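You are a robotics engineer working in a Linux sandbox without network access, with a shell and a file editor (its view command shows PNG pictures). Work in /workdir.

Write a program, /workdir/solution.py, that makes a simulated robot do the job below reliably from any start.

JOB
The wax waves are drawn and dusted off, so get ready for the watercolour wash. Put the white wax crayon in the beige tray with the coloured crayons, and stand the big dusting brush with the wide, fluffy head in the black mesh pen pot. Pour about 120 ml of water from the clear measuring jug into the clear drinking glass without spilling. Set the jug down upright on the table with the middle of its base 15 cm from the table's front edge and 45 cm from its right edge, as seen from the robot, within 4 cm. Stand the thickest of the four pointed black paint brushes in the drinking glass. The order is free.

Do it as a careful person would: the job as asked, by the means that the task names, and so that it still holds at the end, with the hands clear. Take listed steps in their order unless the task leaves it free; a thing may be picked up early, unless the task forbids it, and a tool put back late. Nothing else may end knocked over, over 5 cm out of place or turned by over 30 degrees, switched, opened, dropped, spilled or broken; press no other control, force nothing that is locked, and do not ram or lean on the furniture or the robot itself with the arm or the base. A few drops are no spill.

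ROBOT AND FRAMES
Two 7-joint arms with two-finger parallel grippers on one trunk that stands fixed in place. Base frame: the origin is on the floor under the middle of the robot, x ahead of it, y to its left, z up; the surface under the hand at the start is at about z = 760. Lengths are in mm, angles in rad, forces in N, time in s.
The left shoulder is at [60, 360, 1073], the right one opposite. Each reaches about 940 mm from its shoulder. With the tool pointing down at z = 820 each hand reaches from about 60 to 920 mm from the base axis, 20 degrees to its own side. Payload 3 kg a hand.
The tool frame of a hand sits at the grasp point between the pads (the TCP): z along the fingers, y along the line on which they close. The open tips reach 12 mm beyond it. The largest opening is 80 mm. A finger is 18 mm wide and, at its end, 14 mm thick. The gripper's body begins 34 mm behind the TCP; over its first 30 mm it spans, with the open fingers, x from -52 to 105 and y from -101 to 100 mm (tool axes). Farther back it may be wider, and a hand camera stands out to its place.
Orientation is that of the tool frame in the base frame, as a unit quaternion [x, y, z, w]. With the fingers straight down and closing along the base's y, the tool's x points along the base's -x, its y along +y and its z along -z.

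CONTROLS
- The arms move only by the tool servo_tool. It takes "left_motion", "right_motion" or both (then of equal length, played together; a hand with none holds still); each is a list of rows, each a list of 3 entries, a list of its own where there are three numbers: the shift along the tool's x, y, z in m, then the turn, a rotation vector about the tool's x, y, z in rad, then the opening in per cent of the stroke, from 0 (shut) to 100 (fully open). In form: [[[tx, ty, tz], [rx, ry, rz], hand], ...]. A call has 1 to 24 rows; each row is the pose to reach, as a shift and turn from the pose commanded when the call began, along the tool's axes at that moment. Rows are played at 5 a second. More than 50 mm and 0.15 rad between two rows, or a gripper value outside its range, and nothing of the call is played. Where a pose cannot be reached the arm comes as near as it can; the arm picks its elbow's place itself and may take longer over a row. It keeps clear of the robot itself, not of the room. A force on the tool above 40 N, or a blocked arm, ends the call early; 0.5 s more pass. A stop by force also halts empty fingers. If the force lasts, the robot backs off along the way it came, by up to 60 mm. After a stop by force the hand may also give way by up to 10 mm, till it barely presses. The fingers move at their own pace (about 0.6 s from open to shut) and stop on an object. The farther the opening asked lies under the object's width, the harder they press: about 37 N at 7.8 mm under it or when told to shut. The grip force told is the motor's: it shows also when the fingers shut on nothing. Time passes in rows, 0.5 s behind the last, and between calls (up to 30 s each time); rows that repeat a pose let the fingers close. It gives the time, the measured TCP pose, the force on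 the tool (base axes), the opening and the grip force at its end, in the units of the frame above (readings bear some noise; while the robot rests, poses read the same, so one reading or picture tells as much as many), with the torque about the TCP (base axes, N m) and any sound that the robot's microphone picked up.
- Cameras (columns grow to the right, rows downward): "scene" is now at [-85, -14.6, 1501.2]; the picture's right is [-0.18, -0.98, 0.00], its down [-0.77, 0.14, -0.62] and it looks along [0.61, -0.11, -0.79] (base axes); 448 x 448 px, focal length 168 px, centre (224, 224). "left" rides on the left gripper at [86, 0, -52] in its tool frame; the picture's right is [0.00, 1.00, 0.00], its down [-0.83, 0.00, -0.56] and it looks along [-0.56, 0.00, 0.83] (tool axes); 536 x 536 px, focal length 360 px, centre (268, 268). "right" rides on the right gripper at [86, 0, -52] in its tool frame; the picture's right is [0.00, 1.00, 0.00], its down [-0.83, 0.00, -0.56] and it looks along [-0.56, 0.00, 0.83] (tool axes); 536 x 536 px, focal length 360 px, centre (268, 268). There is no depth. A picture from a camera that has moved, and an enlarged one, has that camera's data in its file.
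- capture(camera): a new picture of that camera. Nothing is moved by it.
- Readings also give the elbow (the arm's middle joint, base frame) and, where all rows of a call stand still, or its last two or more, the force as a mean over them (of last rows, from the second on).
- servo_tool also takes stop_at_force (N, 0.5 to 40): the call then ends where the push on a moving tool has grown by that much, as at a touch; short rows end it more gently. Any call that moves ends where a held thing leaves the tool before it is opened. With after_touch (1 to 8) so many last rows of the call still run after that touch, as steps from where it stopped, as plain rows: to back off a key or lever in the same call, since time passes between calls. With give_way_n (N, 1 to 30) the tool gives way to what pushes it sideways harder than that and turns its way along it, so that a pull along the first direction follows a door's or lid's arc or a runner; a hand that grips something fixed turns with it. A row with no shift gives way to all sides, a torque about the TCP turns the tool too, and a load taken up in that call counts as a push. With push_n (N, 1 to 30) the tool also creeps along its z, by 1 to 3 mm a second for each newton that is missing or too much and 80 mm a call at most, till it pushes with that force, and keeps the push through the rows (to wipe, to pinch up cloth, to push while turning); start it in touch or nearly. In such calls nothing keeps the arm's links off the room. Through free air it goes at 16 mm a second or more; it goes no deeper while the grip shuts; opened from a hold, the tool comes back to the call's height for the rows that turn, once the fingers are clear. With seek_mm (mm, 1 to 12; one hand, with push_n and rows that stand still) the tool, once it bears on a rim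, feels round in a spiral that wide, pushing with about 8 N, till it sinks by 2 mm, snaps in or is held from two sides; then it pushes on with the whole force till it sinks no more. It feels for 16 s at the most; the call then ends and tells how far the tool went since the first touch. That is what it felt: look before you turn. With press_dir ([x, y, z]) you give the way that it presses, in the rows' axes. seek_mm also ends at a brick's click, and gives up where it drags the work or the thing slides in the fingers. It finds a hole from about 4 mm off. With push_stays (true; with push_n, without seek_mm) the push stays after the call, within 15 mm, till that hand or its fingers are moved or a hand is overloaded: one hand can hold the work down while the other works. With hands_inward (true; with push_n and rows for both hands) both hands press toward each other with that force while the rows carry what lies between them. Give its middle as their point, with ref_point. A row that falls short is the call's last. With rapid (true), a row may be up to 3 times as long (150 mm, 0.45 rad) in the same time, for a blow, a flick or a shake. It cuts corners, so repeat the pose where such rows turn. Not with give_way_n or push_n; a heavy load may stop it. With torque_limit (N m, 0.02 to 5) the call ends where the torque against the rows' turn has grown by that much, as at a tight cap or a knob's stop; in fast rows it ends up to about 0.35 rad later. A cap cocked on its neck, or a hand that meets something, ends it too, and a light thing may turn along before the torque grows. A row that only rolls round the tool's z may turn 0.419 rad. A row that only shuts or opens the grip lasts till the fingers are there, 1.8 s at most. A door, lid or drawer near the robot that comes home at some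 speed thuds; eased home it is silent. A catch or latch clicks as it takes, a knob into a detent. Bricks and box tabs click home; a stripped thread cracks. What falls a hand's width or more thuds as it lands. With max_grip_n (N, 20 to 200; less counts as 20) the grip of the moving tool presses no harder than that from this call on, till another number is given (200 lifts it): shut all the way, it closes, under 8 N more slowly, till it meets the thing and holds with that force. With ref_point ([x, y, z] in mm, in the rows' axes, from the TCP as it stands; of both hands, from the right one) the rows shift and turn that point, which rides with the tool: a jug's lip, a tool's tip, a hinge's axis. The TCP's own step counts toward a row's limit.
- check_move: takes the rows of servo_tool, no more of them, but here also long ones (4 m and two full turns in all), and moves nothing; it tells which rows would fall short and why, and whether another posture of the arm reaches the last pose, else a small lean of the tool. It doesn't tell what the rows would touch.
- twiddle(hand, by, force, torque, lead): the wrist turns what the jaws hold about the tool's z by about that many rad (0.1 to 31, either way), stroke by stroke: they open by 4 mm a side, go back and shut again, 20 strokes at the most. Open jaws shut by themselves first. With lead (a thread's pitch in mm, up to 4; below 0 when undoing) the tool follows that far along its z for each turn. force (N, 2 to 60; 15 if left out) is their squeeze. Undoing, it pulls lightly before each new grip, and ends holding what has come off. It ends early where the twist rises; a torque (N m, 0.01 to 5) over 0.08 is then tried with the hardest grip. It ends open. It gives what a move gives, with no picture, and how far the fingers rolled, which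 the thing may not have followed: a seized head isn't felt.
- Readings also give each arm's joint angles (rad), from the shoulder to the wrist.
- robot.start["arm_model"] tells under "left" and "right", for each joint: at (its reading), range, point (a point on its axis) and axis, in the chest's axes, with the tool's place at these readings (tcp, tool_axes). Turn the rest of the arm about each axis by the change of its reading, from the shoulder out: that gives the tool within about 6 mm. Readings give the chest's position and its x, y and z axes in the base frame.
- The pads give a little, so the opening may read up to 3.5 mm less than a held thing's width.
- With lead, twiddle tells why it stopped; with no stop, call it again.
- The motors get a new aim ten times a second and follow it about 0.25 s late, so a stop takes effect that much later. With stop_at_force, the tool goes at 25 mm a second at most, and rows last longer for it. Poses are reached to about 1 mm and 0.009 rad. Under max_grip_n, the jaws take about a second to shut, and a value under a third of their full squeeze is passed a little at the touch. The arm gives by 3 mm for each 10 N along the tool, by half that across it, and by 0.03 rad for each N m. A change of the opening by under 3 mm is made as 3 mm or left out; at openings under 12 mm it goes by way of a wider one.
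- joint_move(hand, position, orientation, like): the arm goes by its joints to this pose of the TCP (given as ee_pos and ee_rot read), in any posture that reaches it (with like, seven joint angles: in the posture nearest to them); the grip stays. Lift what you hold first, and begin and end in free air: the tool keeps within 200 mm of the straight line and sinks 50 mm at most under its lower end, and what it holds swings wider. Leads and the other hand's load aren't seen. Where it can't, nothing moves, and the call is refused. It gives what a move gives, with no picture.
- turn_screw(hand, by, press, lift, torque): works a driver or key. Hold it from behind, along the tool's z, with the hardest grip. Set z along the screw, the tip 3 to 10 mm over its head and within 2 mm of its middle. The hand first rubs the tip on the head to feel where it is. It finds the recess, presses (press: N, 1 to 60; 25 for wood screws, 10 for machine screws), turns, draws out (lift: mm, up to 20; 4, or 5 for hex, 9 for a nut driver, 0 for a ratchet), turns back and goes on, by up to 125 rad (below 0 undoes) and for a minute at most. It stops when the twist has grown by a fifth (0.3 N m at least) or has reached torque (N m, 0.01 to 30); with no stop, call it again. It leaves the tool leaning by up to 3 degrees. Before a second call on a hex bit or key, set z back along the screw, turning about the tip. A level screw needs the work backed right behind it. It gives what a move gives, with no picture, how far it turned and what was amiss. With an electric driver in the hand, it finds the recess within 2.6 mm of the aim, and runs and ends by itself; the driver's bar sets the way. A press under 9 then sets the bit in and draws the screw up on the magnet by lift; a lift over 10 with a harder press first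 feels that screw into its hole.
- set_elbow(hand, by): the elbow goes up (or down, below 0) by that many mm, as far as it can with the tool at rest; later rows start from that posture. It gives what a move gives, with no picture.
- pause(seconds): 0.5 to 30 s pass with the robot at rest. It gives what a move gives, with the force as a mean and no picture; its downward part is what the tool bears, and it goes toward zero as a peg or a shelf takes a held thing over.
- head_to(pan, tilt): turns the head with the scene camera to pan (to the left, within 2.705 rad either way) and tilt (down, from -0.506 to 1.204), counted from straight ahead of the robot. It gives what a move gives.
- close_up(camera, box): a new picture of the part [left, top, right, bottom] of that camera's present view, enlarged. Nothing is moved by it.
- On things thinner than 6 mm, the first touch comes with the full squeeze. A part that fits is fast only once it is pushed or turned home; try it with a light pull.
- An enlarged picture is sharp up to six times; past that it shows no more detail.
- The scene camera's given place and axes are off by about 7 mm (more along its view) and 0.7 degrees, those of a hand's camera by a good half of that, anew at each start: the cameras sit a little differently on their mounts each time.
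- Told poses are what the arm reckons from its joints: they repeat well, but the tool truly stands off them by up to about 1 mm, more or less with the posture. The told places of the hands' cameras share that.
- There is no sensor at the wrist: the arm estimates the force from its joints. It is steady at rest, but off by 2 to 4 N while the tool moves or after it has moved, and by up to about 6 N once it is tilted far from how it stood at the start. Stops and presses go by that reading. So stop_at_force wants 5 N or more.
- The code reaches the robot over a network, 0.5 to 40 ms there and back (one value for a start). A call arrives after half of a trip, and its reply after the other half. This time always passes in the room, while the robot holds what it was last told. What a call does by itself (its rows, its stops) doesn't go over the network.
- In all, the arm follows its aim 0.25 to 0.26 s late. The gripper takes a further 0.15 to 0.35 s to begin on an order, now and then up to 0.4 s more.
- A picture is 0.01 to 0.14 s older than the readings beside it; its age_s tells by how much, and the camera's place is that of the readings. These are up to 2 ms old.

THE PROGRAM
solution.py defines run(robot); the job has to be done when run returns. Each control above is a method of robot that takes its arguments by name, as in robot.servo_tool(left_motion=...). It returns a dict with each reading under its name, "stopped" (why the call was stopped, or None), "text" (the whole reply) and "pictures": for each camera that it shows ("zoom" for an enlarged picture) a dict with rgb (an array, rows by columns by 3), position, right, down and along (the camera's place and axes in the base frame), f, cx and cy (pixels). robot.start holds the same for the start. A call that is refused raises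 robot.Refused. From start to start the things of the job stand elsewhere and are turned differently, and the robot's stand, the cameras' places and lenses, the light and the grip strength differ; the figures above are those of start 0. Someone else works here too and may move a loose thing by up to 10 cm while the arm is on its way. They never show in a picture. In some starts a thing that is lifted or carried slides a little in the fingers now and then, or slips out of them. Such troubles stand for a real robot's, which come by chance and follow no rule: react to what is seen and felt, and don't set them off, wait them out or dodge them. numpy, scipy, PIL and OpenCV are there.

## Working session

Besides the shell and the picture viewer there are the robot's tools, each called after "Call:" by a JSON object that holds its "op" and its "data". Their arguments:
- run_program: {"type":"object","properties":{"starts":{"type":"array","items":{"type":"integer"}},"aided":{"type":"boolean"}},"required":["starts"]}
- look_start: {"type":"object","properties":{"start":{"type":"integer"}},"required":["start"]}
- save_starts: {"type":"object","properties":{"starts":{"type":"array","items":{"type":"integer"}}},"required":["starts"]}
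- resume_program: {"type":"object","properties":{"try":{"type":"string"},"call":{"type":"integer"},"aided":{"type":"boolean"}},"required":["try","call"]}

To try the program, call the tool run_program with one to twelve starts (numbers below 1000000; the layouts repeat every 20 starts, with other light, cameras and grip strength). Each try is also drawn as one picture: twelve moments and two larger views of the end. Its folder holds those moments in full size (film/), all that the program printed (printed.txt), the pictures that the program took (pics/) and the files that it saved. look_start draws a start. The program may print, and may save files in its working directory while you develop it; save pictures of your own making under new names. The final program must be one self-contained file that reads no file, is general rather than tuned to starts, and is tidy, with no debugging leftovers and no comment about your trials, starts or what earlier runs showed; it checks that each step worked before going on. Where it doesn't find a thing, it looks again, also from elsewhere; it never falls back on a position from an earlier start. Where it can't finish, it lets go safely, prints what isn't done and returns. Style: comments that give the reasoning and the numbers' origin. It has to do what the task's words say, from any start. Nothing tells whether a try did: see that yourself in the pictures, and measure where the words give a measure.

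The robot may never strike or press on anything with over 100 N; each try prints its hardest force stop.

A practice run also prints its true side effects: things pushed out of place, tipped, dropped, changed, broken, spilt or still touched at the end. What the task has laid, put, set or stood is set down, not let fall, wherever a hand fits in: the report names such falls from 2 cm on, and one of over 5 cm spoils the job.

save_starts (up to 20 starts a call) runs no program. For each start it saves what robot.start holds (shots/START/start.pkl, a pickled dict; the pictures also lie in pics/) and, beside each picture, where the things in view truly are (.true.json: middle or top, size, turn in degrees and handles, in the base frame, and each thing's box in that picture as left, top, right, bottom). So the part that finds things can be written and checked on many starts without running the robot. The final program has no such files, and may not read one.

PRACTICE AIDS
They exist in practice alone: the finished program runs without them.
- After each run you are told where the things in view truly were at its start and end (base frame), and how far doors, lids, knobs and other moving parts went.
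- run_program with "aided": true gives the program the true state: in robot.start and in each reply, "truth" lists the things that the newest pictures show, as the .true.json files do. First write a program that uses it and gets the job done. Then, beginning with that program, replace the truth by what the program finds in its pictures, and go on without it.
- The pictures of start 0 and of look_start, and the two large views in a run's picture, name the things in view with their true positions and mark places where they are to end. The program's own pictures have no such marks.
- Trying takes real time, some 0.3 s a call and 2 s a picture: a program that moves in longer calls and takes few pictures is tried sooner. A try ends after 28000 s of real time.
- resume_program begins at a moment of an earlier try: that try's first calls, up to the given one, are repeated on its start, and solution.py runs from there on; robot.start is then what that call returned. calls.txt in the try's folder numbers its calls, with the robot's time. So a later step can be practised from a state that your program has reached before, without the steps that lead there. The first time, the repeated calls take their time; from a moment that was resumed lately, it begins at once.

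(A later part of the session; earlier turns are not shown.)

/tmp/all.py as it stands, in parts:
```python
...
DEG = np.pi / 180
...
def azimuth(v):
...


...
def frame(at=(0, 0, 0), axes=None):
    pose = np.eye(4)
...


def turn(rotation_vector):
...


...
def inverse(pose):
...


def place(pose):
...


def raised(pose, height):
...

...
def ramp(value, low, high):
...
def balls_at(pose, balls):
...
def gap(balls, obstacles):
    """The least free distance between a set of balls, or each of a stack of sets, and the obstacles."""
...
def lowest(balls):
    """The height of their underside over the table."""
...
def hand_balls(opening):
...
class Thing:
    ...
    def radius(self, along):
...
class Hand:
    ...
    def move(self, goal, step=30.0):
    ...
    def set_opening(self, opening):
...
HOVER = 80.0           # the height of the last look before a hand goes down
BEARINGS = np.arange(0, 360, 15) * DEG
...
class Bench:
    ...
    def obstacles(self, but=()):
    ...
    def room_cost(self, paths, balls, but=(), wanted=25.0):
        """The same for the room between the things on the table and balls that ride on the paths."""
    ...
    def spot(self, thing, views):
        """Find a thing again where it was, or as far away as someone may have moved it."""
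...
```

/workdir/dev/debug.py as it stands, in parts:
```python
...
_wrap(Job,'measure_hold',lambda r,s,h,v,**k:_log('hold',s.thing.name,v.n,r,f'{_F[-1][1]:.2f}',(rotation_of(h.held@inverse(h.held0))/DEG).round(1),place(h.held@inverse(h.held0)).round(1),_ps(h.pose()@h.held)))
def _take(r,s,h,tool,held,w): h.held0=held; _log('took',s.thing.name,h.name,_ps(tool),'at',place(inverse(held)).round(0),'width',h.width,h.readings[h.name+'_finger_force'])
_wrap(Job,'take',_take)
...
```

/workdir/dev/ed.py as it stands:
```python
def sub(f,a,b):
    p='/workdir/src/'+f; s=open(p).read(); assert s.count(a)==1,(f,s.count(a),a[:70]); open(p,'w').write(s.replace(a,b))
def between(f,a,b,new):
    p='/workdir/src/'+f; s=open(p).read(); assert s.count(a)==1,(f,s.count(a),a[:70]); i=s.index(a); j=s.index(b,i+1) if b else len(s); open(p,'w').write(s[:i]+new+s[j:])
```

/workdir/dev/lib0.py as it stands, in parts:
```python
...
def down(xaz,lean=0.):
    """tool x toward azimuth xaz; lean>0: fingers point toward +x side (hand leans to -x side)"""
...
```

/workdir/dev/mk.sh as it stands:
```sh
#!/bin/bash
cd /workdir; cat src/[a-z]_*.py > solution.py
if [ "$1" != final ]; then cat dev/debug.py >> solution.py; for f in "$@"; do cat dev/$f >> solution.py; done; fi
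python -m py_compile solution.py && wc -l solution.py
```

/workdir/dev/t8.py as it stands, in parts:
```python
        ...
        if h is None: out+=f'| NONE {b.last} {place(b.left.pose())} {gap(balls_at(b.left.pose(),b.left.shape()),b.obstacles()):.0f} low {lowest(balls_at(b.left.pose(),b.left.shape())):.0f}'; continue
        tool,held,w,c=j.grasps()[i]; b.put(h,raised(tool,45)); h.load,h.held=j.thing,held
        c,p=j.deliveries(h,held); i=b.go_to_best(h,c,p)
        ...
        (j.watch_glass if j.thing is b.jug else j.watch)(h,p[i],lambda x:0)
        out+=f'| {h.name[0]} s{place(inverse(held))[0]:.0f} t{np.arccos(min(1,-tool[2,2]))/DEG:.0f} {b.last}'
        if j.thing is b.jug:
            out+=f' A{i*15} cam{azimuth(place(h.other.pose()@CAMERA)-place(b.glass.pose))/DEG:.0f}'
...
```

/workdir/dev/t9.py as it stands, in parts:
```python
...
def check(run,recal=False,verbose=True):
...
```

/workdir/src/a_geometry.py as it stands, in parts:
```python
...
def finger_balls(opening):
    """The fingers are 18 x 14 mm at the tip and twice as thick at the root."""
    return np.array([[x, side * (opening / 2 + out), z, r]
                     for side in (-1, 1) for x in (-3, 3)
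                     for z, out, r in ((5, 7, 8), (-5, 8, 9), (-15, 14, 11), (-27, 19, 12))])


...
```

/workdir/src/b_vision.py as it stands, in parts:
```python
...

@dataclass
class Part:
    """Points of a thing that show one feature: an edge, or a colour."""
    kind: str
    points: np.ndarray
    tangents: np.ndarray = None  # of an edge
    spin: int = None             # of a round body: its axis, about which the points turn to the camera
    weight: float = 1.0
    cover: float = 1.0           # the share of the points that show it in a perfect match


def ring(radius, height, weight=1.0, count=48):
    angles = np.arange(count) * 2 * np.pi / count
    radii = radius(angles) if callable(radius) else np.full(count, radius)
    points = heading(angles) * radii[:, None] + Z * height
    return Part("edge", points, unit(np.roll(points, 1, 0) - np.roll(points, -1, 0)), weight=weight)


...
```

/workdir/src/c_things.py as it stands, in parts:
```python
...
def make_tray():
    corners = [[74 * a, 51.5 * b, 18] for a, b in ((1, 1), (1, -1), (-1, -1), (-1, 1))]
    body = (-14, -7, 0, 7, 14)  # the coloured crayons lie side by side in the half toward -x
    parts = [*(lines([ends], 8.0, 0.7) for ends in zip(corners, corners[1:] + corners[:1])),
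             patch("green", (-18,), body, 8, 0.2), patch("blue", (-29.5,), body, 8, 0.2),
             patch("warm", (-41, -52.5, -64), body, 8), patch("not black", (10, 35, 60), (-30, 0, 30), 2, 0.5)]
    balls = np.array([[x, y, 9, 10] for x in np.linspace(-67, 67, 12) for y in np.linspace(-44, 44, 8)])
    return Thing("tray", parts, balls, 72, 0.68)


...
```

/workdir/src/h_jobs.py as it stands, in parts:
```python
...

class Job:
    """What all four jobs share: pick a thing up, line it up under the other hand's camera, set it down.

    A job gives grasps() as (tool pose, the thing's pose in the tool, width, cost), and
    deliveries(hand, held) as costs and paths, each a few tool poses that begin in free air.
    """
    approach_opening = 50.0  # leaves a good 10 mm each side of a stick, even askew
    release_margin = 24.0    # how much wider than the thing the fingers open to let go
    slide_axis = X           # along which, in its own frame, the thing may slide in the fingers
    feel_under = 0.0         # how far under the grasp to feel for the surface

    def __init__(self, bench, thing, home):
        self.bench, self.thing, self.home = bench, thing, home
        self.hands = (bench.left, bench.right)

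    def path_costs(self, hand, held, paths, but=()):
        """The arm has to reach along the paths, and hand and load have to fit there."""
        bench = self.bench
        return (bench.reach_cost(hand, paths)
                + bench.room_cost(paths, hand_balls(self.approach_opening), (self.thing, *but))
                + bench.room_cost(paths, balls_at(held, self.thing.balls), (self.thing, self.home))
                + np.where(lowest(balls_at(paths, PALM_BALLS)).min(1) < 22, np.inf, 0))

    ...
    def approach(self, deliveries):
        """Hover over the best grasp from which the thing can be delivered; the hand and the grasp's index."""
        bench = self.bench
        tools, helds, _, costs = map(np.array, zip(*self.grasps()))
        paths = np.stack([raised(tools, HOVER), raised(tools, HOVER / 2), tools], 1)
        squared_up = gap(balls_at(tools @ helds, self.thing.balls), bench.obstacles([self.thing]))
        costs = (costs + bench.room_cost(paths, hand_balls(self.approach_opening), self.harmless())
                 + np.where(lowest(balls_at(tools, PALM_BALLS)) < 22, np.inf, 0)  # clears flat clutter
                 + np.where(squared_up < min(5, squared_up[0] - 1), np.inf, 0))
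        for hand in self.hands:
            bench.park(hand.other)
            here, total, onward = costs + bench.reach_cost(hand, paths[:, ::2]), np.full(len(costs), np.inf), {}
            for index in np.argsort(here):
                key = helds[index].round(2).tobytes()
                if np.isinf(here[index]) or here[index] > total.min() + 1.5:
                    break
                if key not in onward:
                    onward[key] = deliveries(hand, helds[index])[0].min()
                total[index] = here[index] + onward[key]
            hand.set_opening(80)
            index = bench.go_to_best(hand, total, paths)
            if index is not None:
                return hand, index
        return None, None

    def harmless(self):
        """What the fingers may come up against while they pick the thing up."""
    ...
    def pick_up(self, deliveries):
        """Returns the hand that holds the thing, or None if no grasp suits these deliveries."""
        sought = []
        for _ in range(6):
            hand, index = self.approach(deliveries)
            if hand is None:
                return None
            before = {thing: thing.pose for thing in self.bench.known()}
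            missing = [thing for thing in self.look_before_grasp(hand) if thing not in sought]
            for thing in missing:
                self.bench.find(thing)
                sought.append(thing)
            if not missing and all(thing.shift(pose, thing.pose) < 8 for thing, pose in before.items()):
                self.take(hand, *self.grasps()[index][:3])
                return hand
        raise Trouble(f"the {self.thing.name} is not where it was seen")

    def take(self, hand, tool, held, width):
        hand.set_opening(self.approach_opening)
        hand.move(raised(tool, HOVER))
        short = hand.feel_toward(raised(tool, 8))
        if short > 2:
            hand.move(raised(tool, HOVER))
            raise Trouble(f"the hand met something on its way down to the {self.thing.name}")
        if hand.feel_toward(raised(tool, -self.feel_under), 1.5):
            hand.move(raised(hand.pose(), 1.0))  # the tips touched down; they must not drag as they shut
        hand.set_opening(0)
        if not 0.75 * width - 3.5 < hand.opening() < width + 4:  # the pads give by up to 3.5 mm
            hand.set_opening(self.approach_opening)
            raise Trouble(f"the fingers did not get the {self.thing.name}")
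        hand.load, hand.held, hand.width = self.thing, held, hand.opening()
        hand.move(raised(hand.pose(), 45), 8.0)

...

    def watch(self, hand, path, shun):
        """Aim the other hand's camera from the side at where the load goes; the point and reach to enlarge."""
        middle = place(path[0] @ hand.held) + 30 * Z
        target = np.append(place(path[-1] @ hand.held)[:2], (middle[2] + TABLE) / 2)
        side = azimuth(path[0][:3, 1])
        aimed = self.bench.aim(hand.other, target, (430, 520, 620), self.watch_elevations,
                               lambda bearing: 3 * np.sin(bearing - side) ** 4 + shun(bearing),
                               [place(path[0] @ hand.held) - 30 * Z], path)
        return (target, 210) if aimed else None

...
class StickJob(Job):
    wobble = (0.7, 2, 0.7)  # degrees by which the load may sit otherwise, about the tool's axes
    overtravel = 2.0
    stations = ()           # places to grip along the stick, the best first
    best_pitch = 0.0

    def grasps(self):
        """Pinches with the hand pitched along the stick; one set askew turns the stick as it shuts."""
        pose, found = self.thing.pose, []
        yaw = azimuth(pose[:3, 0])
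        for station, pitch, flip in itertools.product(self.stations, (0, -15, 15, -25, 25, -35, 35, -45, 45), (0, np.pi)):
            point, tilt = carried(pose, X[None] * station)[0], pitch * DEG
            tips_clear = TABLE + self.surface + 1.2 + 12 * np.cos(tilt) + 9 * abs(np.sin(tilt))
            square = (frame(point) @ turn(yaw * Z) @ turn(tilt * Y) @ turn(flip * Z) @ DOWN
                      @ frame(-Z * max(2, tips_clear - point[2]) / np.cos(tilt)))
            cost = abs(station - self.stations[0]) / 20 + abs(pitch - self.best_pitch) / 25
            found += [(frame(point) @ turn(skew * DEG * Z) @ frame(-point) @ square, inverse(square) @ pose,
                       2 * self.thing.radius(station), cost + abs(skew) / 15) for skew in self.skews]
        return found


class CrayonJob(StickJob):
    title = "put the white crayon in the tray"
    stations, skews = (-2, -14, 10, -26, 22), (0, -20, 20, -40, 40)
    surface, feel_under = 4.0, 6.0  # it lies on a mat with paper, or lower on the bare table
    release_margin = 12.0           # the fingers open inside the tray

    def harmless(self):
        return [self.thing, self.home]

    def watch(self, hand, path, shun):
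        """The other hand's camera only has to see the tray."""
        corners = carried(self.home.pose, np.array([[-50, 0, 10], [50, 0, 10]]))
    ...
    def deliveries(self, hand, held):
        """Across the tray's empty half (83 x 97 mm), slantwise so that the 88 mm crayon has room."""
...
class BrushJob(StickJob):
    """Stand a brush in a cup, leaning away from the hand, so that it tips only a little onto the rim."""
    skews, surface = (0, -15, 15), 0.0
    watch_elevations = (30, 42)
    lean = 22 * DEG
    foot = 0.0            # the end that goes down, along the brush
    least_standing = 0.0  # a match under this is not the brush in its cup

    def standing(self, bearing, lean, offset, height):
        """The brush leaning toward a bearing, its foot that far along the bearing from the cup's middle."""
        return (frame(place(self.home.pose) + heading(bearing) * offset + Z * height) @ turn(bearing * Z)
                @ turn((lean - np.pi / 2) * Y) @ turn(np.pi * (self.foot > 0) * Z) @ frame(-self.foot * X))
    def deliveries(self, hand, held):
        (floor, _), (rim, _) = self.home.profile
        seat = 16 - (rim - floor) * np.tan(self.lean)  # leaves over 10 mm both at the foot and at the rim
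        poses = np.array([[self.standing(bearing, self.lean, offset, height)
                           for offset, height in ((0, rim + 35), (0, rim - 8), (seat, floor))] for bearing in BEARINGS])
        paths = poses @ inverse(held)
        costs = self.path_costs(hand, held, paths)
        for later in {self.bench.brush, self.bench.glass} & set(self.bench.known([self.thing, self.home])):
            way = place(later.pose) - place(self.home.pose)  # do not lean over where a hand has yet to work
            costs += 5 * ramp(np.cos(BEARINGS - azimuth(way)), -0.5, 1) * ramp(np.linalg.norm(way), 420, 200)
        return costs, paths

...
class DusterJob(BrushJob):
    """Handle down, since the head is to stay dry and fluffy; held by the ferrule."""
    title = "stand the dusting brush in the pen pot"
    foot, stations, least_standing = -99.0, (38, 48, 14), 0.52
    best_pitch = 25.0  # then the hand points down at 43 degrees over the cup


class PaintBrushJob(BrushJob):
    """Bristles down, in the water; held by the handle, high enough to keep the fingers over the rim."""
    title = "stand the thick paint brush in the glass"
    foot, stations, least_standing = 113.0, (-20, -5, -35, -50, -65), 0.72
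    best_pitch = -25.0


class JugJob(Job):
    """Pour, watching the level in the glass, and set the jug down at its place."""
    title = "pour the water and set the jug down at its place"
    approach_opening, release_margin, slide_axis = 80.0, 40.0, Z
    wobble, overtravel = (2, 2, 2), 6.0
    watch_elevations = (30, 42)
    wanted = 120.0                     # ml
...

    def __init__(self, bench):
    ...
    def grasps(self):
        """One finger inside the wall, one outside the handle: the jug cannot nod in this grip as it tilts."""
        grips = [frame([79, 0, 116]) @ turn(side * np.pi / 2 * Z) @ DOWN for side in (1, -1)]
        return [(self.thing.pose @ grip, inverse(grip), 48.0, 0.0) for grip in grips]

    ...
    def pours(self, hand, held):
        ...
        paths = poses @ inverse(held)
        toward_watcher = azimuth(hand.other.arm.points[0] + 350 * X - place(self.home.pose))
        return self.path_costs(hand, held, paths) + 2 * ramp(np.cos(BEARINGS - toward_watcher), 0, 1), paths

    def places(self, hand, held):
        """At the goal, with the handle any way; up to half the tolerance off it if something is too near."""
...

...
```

View /tmp/m.png

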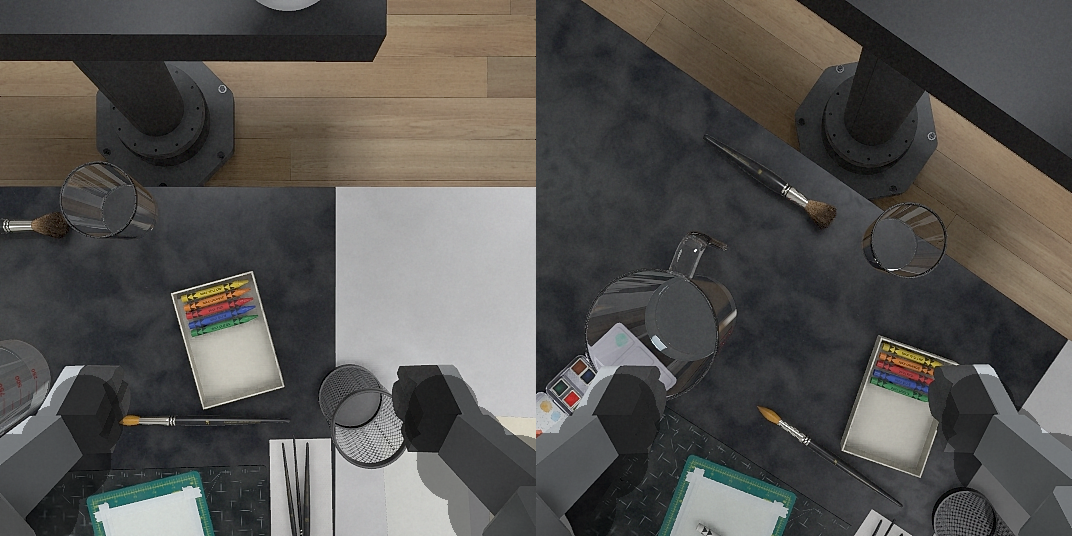

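```bash
cd /workdir/dev; cat > tmp_e.py <<'EOF'
from ed import *
f='h_jobs.py'
between(f,'class Job:','    slide_axis','''@dataclass
class Grasp:
    tool: np.ndarray
    held: np.ndarray  # the thing's pose in the tool frame once the fingers are shut
    width: float      # of the thing, between the fingers
    opening: float    # of the fingers on the way down
    cost: float


class Job:
    """What all four jobs share: pick a thing up, line it up under the other hand's camera, set it down.

    A job gives its grasps(), and deliveries(hand, held) as costs and paths, each a few
    tool poses that begin in free air.
    """
    release_margin = 24.0    # how much wider than the thing the fingers open to let go
''')
sub(f,"bench.room_cost(paths, hand_balls(self.approach_opening), (self.thing, *but))","bench.room_cost(paths, hand_balls(50), (self.thing, *but))")
between(f,"        bench = self.bench\n        tools, helds","                 + np.where(lowest(balls_at(tools",'''        bench, grasps = self.bench, self.grasps()
        tools, helds = np.array([grasp.tool for grasp in grasps]), np.array([grasp.held for grasp in grasps])
        paths = np.stack([raised(tools, HOVER), raised(tools, HOVER / 2), tools], 1)
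        squared_up = gap(balls_at(tools @ helds, self.thing.balls), bench.obstacles([self.thing]))
        room = {opening: bench.room_cost(paths, hand_balls(opening), self.harmless())
                for opening in {grasp.opening for grasp in grasps}}
        costs = ([grasp.cost + room[grasp.opening][index] for index, grasp in enumerate(grasps)]
''')
sub(f,"self.take(hand, *self.grasps()[index][:3])","self.take(hand, self.grasps()[index])")
sub(f,'''    def take(self, hand, tool, held, width):
        hand.set_opening(self.approach_opening)
''','''    def take(self, hand, grasp):
        tool = grasp.tool
        hand.set_opening(grasp.opening)
''')
sub(f,'''        if not 0.75 * width - 3.5 < hand.opening() < width + 4:  # the pads give by up to 3.5 mm
            hand.set_opening(self.approach_opening)
''','''        if not 0.75 * grasp.width - 3.5 < hand.opening() < grasp.width + 4:  # the pads give by up to 3.5 mm
            hand.set_opening(grasp.opening)
            hand.move(raised(tool, HOVER), 12.0)
''')
sub(f,"self.thing, held, hand.opening()","self.thing, grasp.held, hand.opening()")
between(f,"            found += [(frame","        return found",'''            found += [Grasp(frame(point) @ turn(skew * DEG * Z) @ frame(-point) @ square, inverse(square) @ pose,
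                            2 * self.thing.radius(station), opening, cost + abs(skew) / 15 + (50 - opening) / 25)
                      for skew, opening in self.skews_and_openings]
''')
sub(f,"    stations, skews = (-2, -14, 10, -26, 22), (0, -20, 20, -40, 40)\n","    stations = (-2, -14, 10, -26, 22)\n    skews_and_openings = ((0, 50), (0, 24), (-20, 50), (20, 50), (-40, 50), (40, 50))\n")
sub(f,"    skews, surface = (0, -15, 15), 0.0\n","    skews_and_openings = ((0, 50), (0, 28), (-15, 50), (15, 50))\n")
sub(f,"    best_pitch = 0.0\n","    skews_and_openings = ()  # degrees off square to the stick, and how wide the fingers come down\n    best_pitch = 0.0\n    surface = 0.0           # how far over the table it may lie\n")
sub(f,"(38, 48, 14), 0.52","(38, 48, 14, -15, -45), 0.52")
sub(f,"(-20, -5, -35, -50, -65), 0.72","(-20, -5, -35, -50, -65, 10, 40, 65), 0.72")
sub(f,"    approach_opening, release_margin, slide_axis = 80.0, 40.0, Z","    release_margin, slide_axis = 40.0, Z")
sub(f,"[(self.thing.pose @ grip, inverse(grip), 48.0, 0.0) for grip in grips]","[Grasp(self.thing.pose @ grip, inverse(grip), 48.0, 80.0, 0.0) for grip in grips]")
sub(f,'''        costs = self.path_costs(hand, held, paths)
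''','''        costs = self.path_costs(hand, held, paths) + 1.5 * np.cos(BEARINGS - self.toward_watcher(hand)) ** 2
''')
sub(f,"azimuth(way)), -0.5, 1)","azimuth(way)), -0.1, 1)")
between(f,"        toward_watcher = azimuth","    def places",'''        in_the_way = ramp(np.cos(BEARINGS - self.toward_watcher(hand)), 0, 1)
        return self.path_costs(hand, held, paths) + 2 * in_the_way, paths

''')
sub(f,'''    def watch(self, hand, path, shun):
        """Aim the other''','''    def toward_watcher(self, hand):
        """The bearing from the thing's home at which the other hand is most at ease."""
        return azimuth(hand.other.arm.points[0] + 350 * X - place(self.home.pose))

    def watch(self, hand, path, shun):
        """Aim the other''')
s=open('t8.py').read().replace("tool,held,w,c=j.grasps()[i];","g=j.grasps()[i]; tool,held=g.tool,g.held;").replace("{b.last}'\n        if j.thing is b.jug","o{g.opening} {b.last}'\n        if j.thing is b.jug"); open('t8.py','w').write(s)
s=open('debug.py').read().replace("def _take(r,s,h,tool,held,w): ","def _take(r,s,h,g): tool,held=g.tool,g.held; "); open('debug.py','w').write(s)
EOF
python tmp_e.py
(OMP_NUM_THREADS=1 python t8.py 0 10 0, > /tmp/o0 2>&1 & OMP_NUM_THREADS=1 python t8.py 10 20 0, >/tmp/o1 2>&1; wait); cat /tmp/o0 /tmp/o1 | tr -d ','; ./mk.sh
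```

```text
0 [162 68]| l s-5 t15 o50 [0.7 0.1 3.0]| l s50 t25 o28 [3.1 0.8 1.2]| r s79 t0 o80.0 [0.3 0.0 0.4] A300 cam45[0.0 0.5]| l s-25 t25 o50 [0.0 0.0 0.6] 5s
1 [151 133]| l s7 t35 o50 [1.6 0.2 1.7]| l s37 t15 o50 [2.5 0.9 4.4]| r s79 t0 o80.0 [1.6 1.3 0.2] A0 cam105[0.2 0.5]| l s-30 t45 o50 [0.9 0.0 1.6] 7s
2 [60 63]| l s1 t15 o50 [0.7 0.1 2.5]| l s40 t25 o50 [1.7 1.4 0.9]| r s79 t0 o80.0 [0.2 0.0 0.4] A300 cam75[0.0 0.5]| l s-70 t25 o50 [3.2 0.0 1.9] 5s
3 [105 75]| l s4 t25 o50 [1.1 0.0 3.0]| l s52 t45 o50 [2.4 0.0 2.9]| r s79 t0 o80.0 [0.4 0.0 0.7] A225 cam105[0.2 1.1]| l s-27 t35 o50 [0.6 0.0 1.9] 6s
4 [205 356]| l s-5 t15 o50 [0.6 0.0 6.0]| l s39 t15 o50 [1.2 0.1 1.2]| r s79 t0 o80.0 [1.0 0.0 0.3] A330 cam75[0.4 1.8]| l s-25 t25 o50 [0.0 0.0 0.7] 5s
5 [130 64]| l s7 t35 o50 [1.7 0.3 0.2]| l s42 t45 o50 [1.7 0.8 2.9]| r s79 t0 o80.0 [0.3 0.0 0.5] A225 cam105[0.1 1.4]| l s-27 t35 o50 [1.4 0.0 1.9] 5s
6 [37 258]| l s-5 t15 o50 [0.6 0.0 2.3]| l s42 t45 o50 [1.3 0.1 2.8]| r s79 t0 o80.0 [0.1 0.0 0.6] A225 cam105[0.2 0.5]| l s-25 t25 o28 [2.9 0.0 1.5] 5s
7 [218 92]| l s-5 t15 o50 [0.6 0.0 3.2]| l s41 t35 o50 [2.2 0.7 1.8]| r s79 t0 o80.0 [1.5 0.0 0.4] A195 cam60[0.1 0.5]| l s-27 t35 o50 [0.4 0.0 0.9] 5s
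8 [310 103]| l s4 t25 o50 [1.1 0.0 2.8]| l s42 t45 o50 [0.9 0.1 2.8]| r s79 t0 o80.0 [1.2 0.0 0.8] A225 cam105[0.2 1.1]| l s-15 t25 o50 [3.0 0.7 0.8] 5s
9 [153 30]| l s-5 t15 o50 [1.1 0.5 2.5]| l s47 t25 o50 [4.4 0.5 2.8]| r s79 t0 o80.0 [0.0 0.0 1.2] A225 cam90[0.1 0.5]| l s-27 t35 o50 [0.9 0.0 1.3] 6s
10 [37 113]| l s-5 t15 o50 [0.7 0.1 2.7]| l s40 t25 o50 [1.1 1.1 1.3]| r s79 t0 o80.0 [0.0 0.0 0.4] A0 cam120[0.0 0.5]| l s-25 t25 o50 [0.9 0.0 0.4] 5s
11 [60 42]| l s11 t45 o50 [3.1 0.0 2.3]| l s42 t45 o50 [1.6 0.6 2.8]| r s79 t0 o80.0 [0.0 0.0 0.2] A225 cam105[0.0 0.5]| l s-25 t25 o50 [0.0 0.0 1.8] 4s
12 [75 73]| l s-5 t15 o50 [0.7 0.1 0.8]| l s40 t25 o50 [1.8 1.0 0.9]| r s79 t0 o80.0 [0.0 0.0 0.5] A315 cam90[0.0 0.5]| l s-25 t25 o50 [0.1 0.0 0.6] 5s
13 [102 99]| l s-5 t15 o50 [0.6 0.0 0.9]| l s40 t25 o50 [1.1 0.1 1.0]| r s79 t0 o80.0 [0.4 0.0 0.7] A225 cam105[0.2 0.5]| l s-25 t25 o28 [1.8 0.0 0.6] 5s
14 [37 30]| l s1 t15 o50 [0.7 0.0 4.2]| l s40 t25 o50 [4.1 1.2 0.9]| r s79 t0 o80.0 [0.0 0.0 0.3] A180 cam75[0.0 0.5]| l s-67 t15 o28 [7.2 0.0 0.8] 5s
15 [37 127]| l s-5 t15 o50 [0.6 0.0 2.9]| l s42 t45 o50 [3.1 0.4 2.7]| r s79 t0 o80.0 [0.4 0.0 0.4] A285 cam45[0.4 1.1]| NONE [-1 -1] [ 430.  440. 1130.] 182 low 357 5s
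16 [203 22]| l s4 t25 o50 [1.3 0.0 5.0]| l s47 t25 o50 [5.5 0.7 4.8]| r s79 t0 o80.0 [0.3 0.0 0.2] A225 cam105[0.1 1.4]| l s-22 t15 o50 [0.6 0.2 1.7] 5s
17 [59 94]| l s7 t35 o50 [1.4 0.0 4.7]| l s40 t25 o50 [0.8 0.4 0.9]| r s79 t0 o80.0 [2.8 0.0 0.2] A225 cam105[0.1 1.4]| l s-25 t25 o50 [0.3 0.0 0.6] 5s
18 [73 39]| l s4 t25 o50 [1.0 0.0 2.7]| l s41 t35 o50 [1.2 0.7 1.8]| r s79 t0 o80.0 [0.3 0.0 0.2] A225 cam105[0.0 0.5]| l s-25 t25 o50 [0.0 0.0 1.8] 5s
19 [216 61]| l s4 t25 o50 [1.0 0.0 2.5]| l s40 t25 o50 [1.8 0.8 0.9]| r s79 t0 o80.0 [0.4 0.0 0.3] A300 cam60[0.0 0.3]| l s-25 t25 o50 [0.0 0.0 1.4] 5s
1653 solution.py
```

```bash
cd /workdir/dev; cat > tmp_e.py <<'EOF'
from ed import *
f='h_jobs.py'
between(f,"            found += [Grasp(frame","        return found",'''            radius = self.thing.radius(station)
            for skew, opening, side in self.ways_down:
                aside = side * (opening / 2 - radius - 3.5) * Y  # one finger passes 3.5 mm from the stick
                found.append(Grasp(frame(point) @ turn(skew * DEG * Z) @ frame(-point) @ square @ frame(aside),
                                   inverse(square) @ pose, 2 * radius, opening,
                                   cost + abs(skew) / 15 + (50 - opening) / 25 + 1.5 * abs(side)))
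''')
sub(f,"    skews_and_openings = ((0, 50), (0, 24), (-20, 50), (20, 50), (-40, 50), (40, 50))\n","    ways_down = (*StickJob.ways_down, (-35, 50, 0), (35, 50, 0))\n")
sub(f,"    skews_and_openings = ((0, 50), (0, 28), (-15, 50), (15, 50))\n","")
sub(f,"    skews_and_openings = ()  # degrees off square to the stick, and how wide the fingers come down\n","")
sub(f,"    surface = 0.0           # how far over the table it may lie\n","""    surface = 0.0           # how far over the table it may lie
    # Degrees off square to the stick, the opening, and the side to which the fingers keep in a tight spot.
    ways_down = ((0, 50, 0), (-17, 50, 0), (17, 50, 0), (0, 28, 0), (0, 28, -1), (0, 28, 1))
""")
sub('a_geometry.py',"((5, 7, 8), (-5, 8, 9), (-15, 14, 11), (-27, 19, 12))","((4, 6, 7.5), (-4, 6.5, 7.5), (-16, 14, 10), (-27, 19, 12))")
sub('c_things.py',"[[x, y, 9, 10] for x in np.linspace(-67, 67, 12) for y in np.linspace(-44, 44, 8)]","[[x, y, 9, 9] for x in np.linspace(-66, 66, 14) for y in np.linspace(-43.5, 43.5, 10)]")
EOF
python tmp_e.py
(OMP_NUM_THREADS=1 python t8.py 11 12 0, > /tmp/o0 2>&1 & OMP_NUM_THREADS=1 python t8.py 14 16 0, >/tmp/o1 2>&1; wait); cat /tmp/o0 /tmp/o1 | tr -d ','; ./mk.sh; cat > tmp_a.py <<'EOF'
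from t9 import *
t=time.time(); check('start40',True,False); print(time.time()-t)
EOF
python tmp_a.py
```

```text
11 [60 42]| l s7 t35 o50 [2.9 0.0 3.0]| l s42 t45 o50 [1.6 0.6 2.8]| r s79 t0 o80.0 [0.0 0.0 0.2] A225 cam105[0.0 0.5]| l s-25 t25 o50 [0.0 0.0 1.7] 4s
14 [37 30]| l s1 t15 o50 [0.7 0.0 4.2]| l s40 t25 o50 [4.0 1.1 0.9]| r s79 t0 o80.0 [0.0 0.0 0.3] A180 cam75[0.0 0.5]| l s-55 t25 o28 [5.7 0.0 1.0] 6s
15 [37 127]| l s-5 t15 o50 [0.6 0.0 2.9]| l s42 t45 o50 [3.0 0.4 2.7]| r s79 t0 o80.0 [0.4 0.0 0.4] A285 cam45[0.4 1.1]| l s-25 t25 o28 [5.6 0.0 1.4] 5s
1656 solution.py
start40 {'left': array([-6.1 , -0.74, 10.13, -0.08,  0.09, -0.29]), 'right': array([-4.26,  2.81,  0.21, -0.08, -0.19,  0.62])}
01:7/1.1 04:8/0.5 05:14/0.6 06:8/0.8 12:33/1.2 14:56/1.0 15:36/1.4 16:8/0.7 23:45/0.7 24:28/0.7 25:28/0.9 35:1/1.6 45:39/0.7 46:17/0.9 56:11/0.7
6.665328741073608
```

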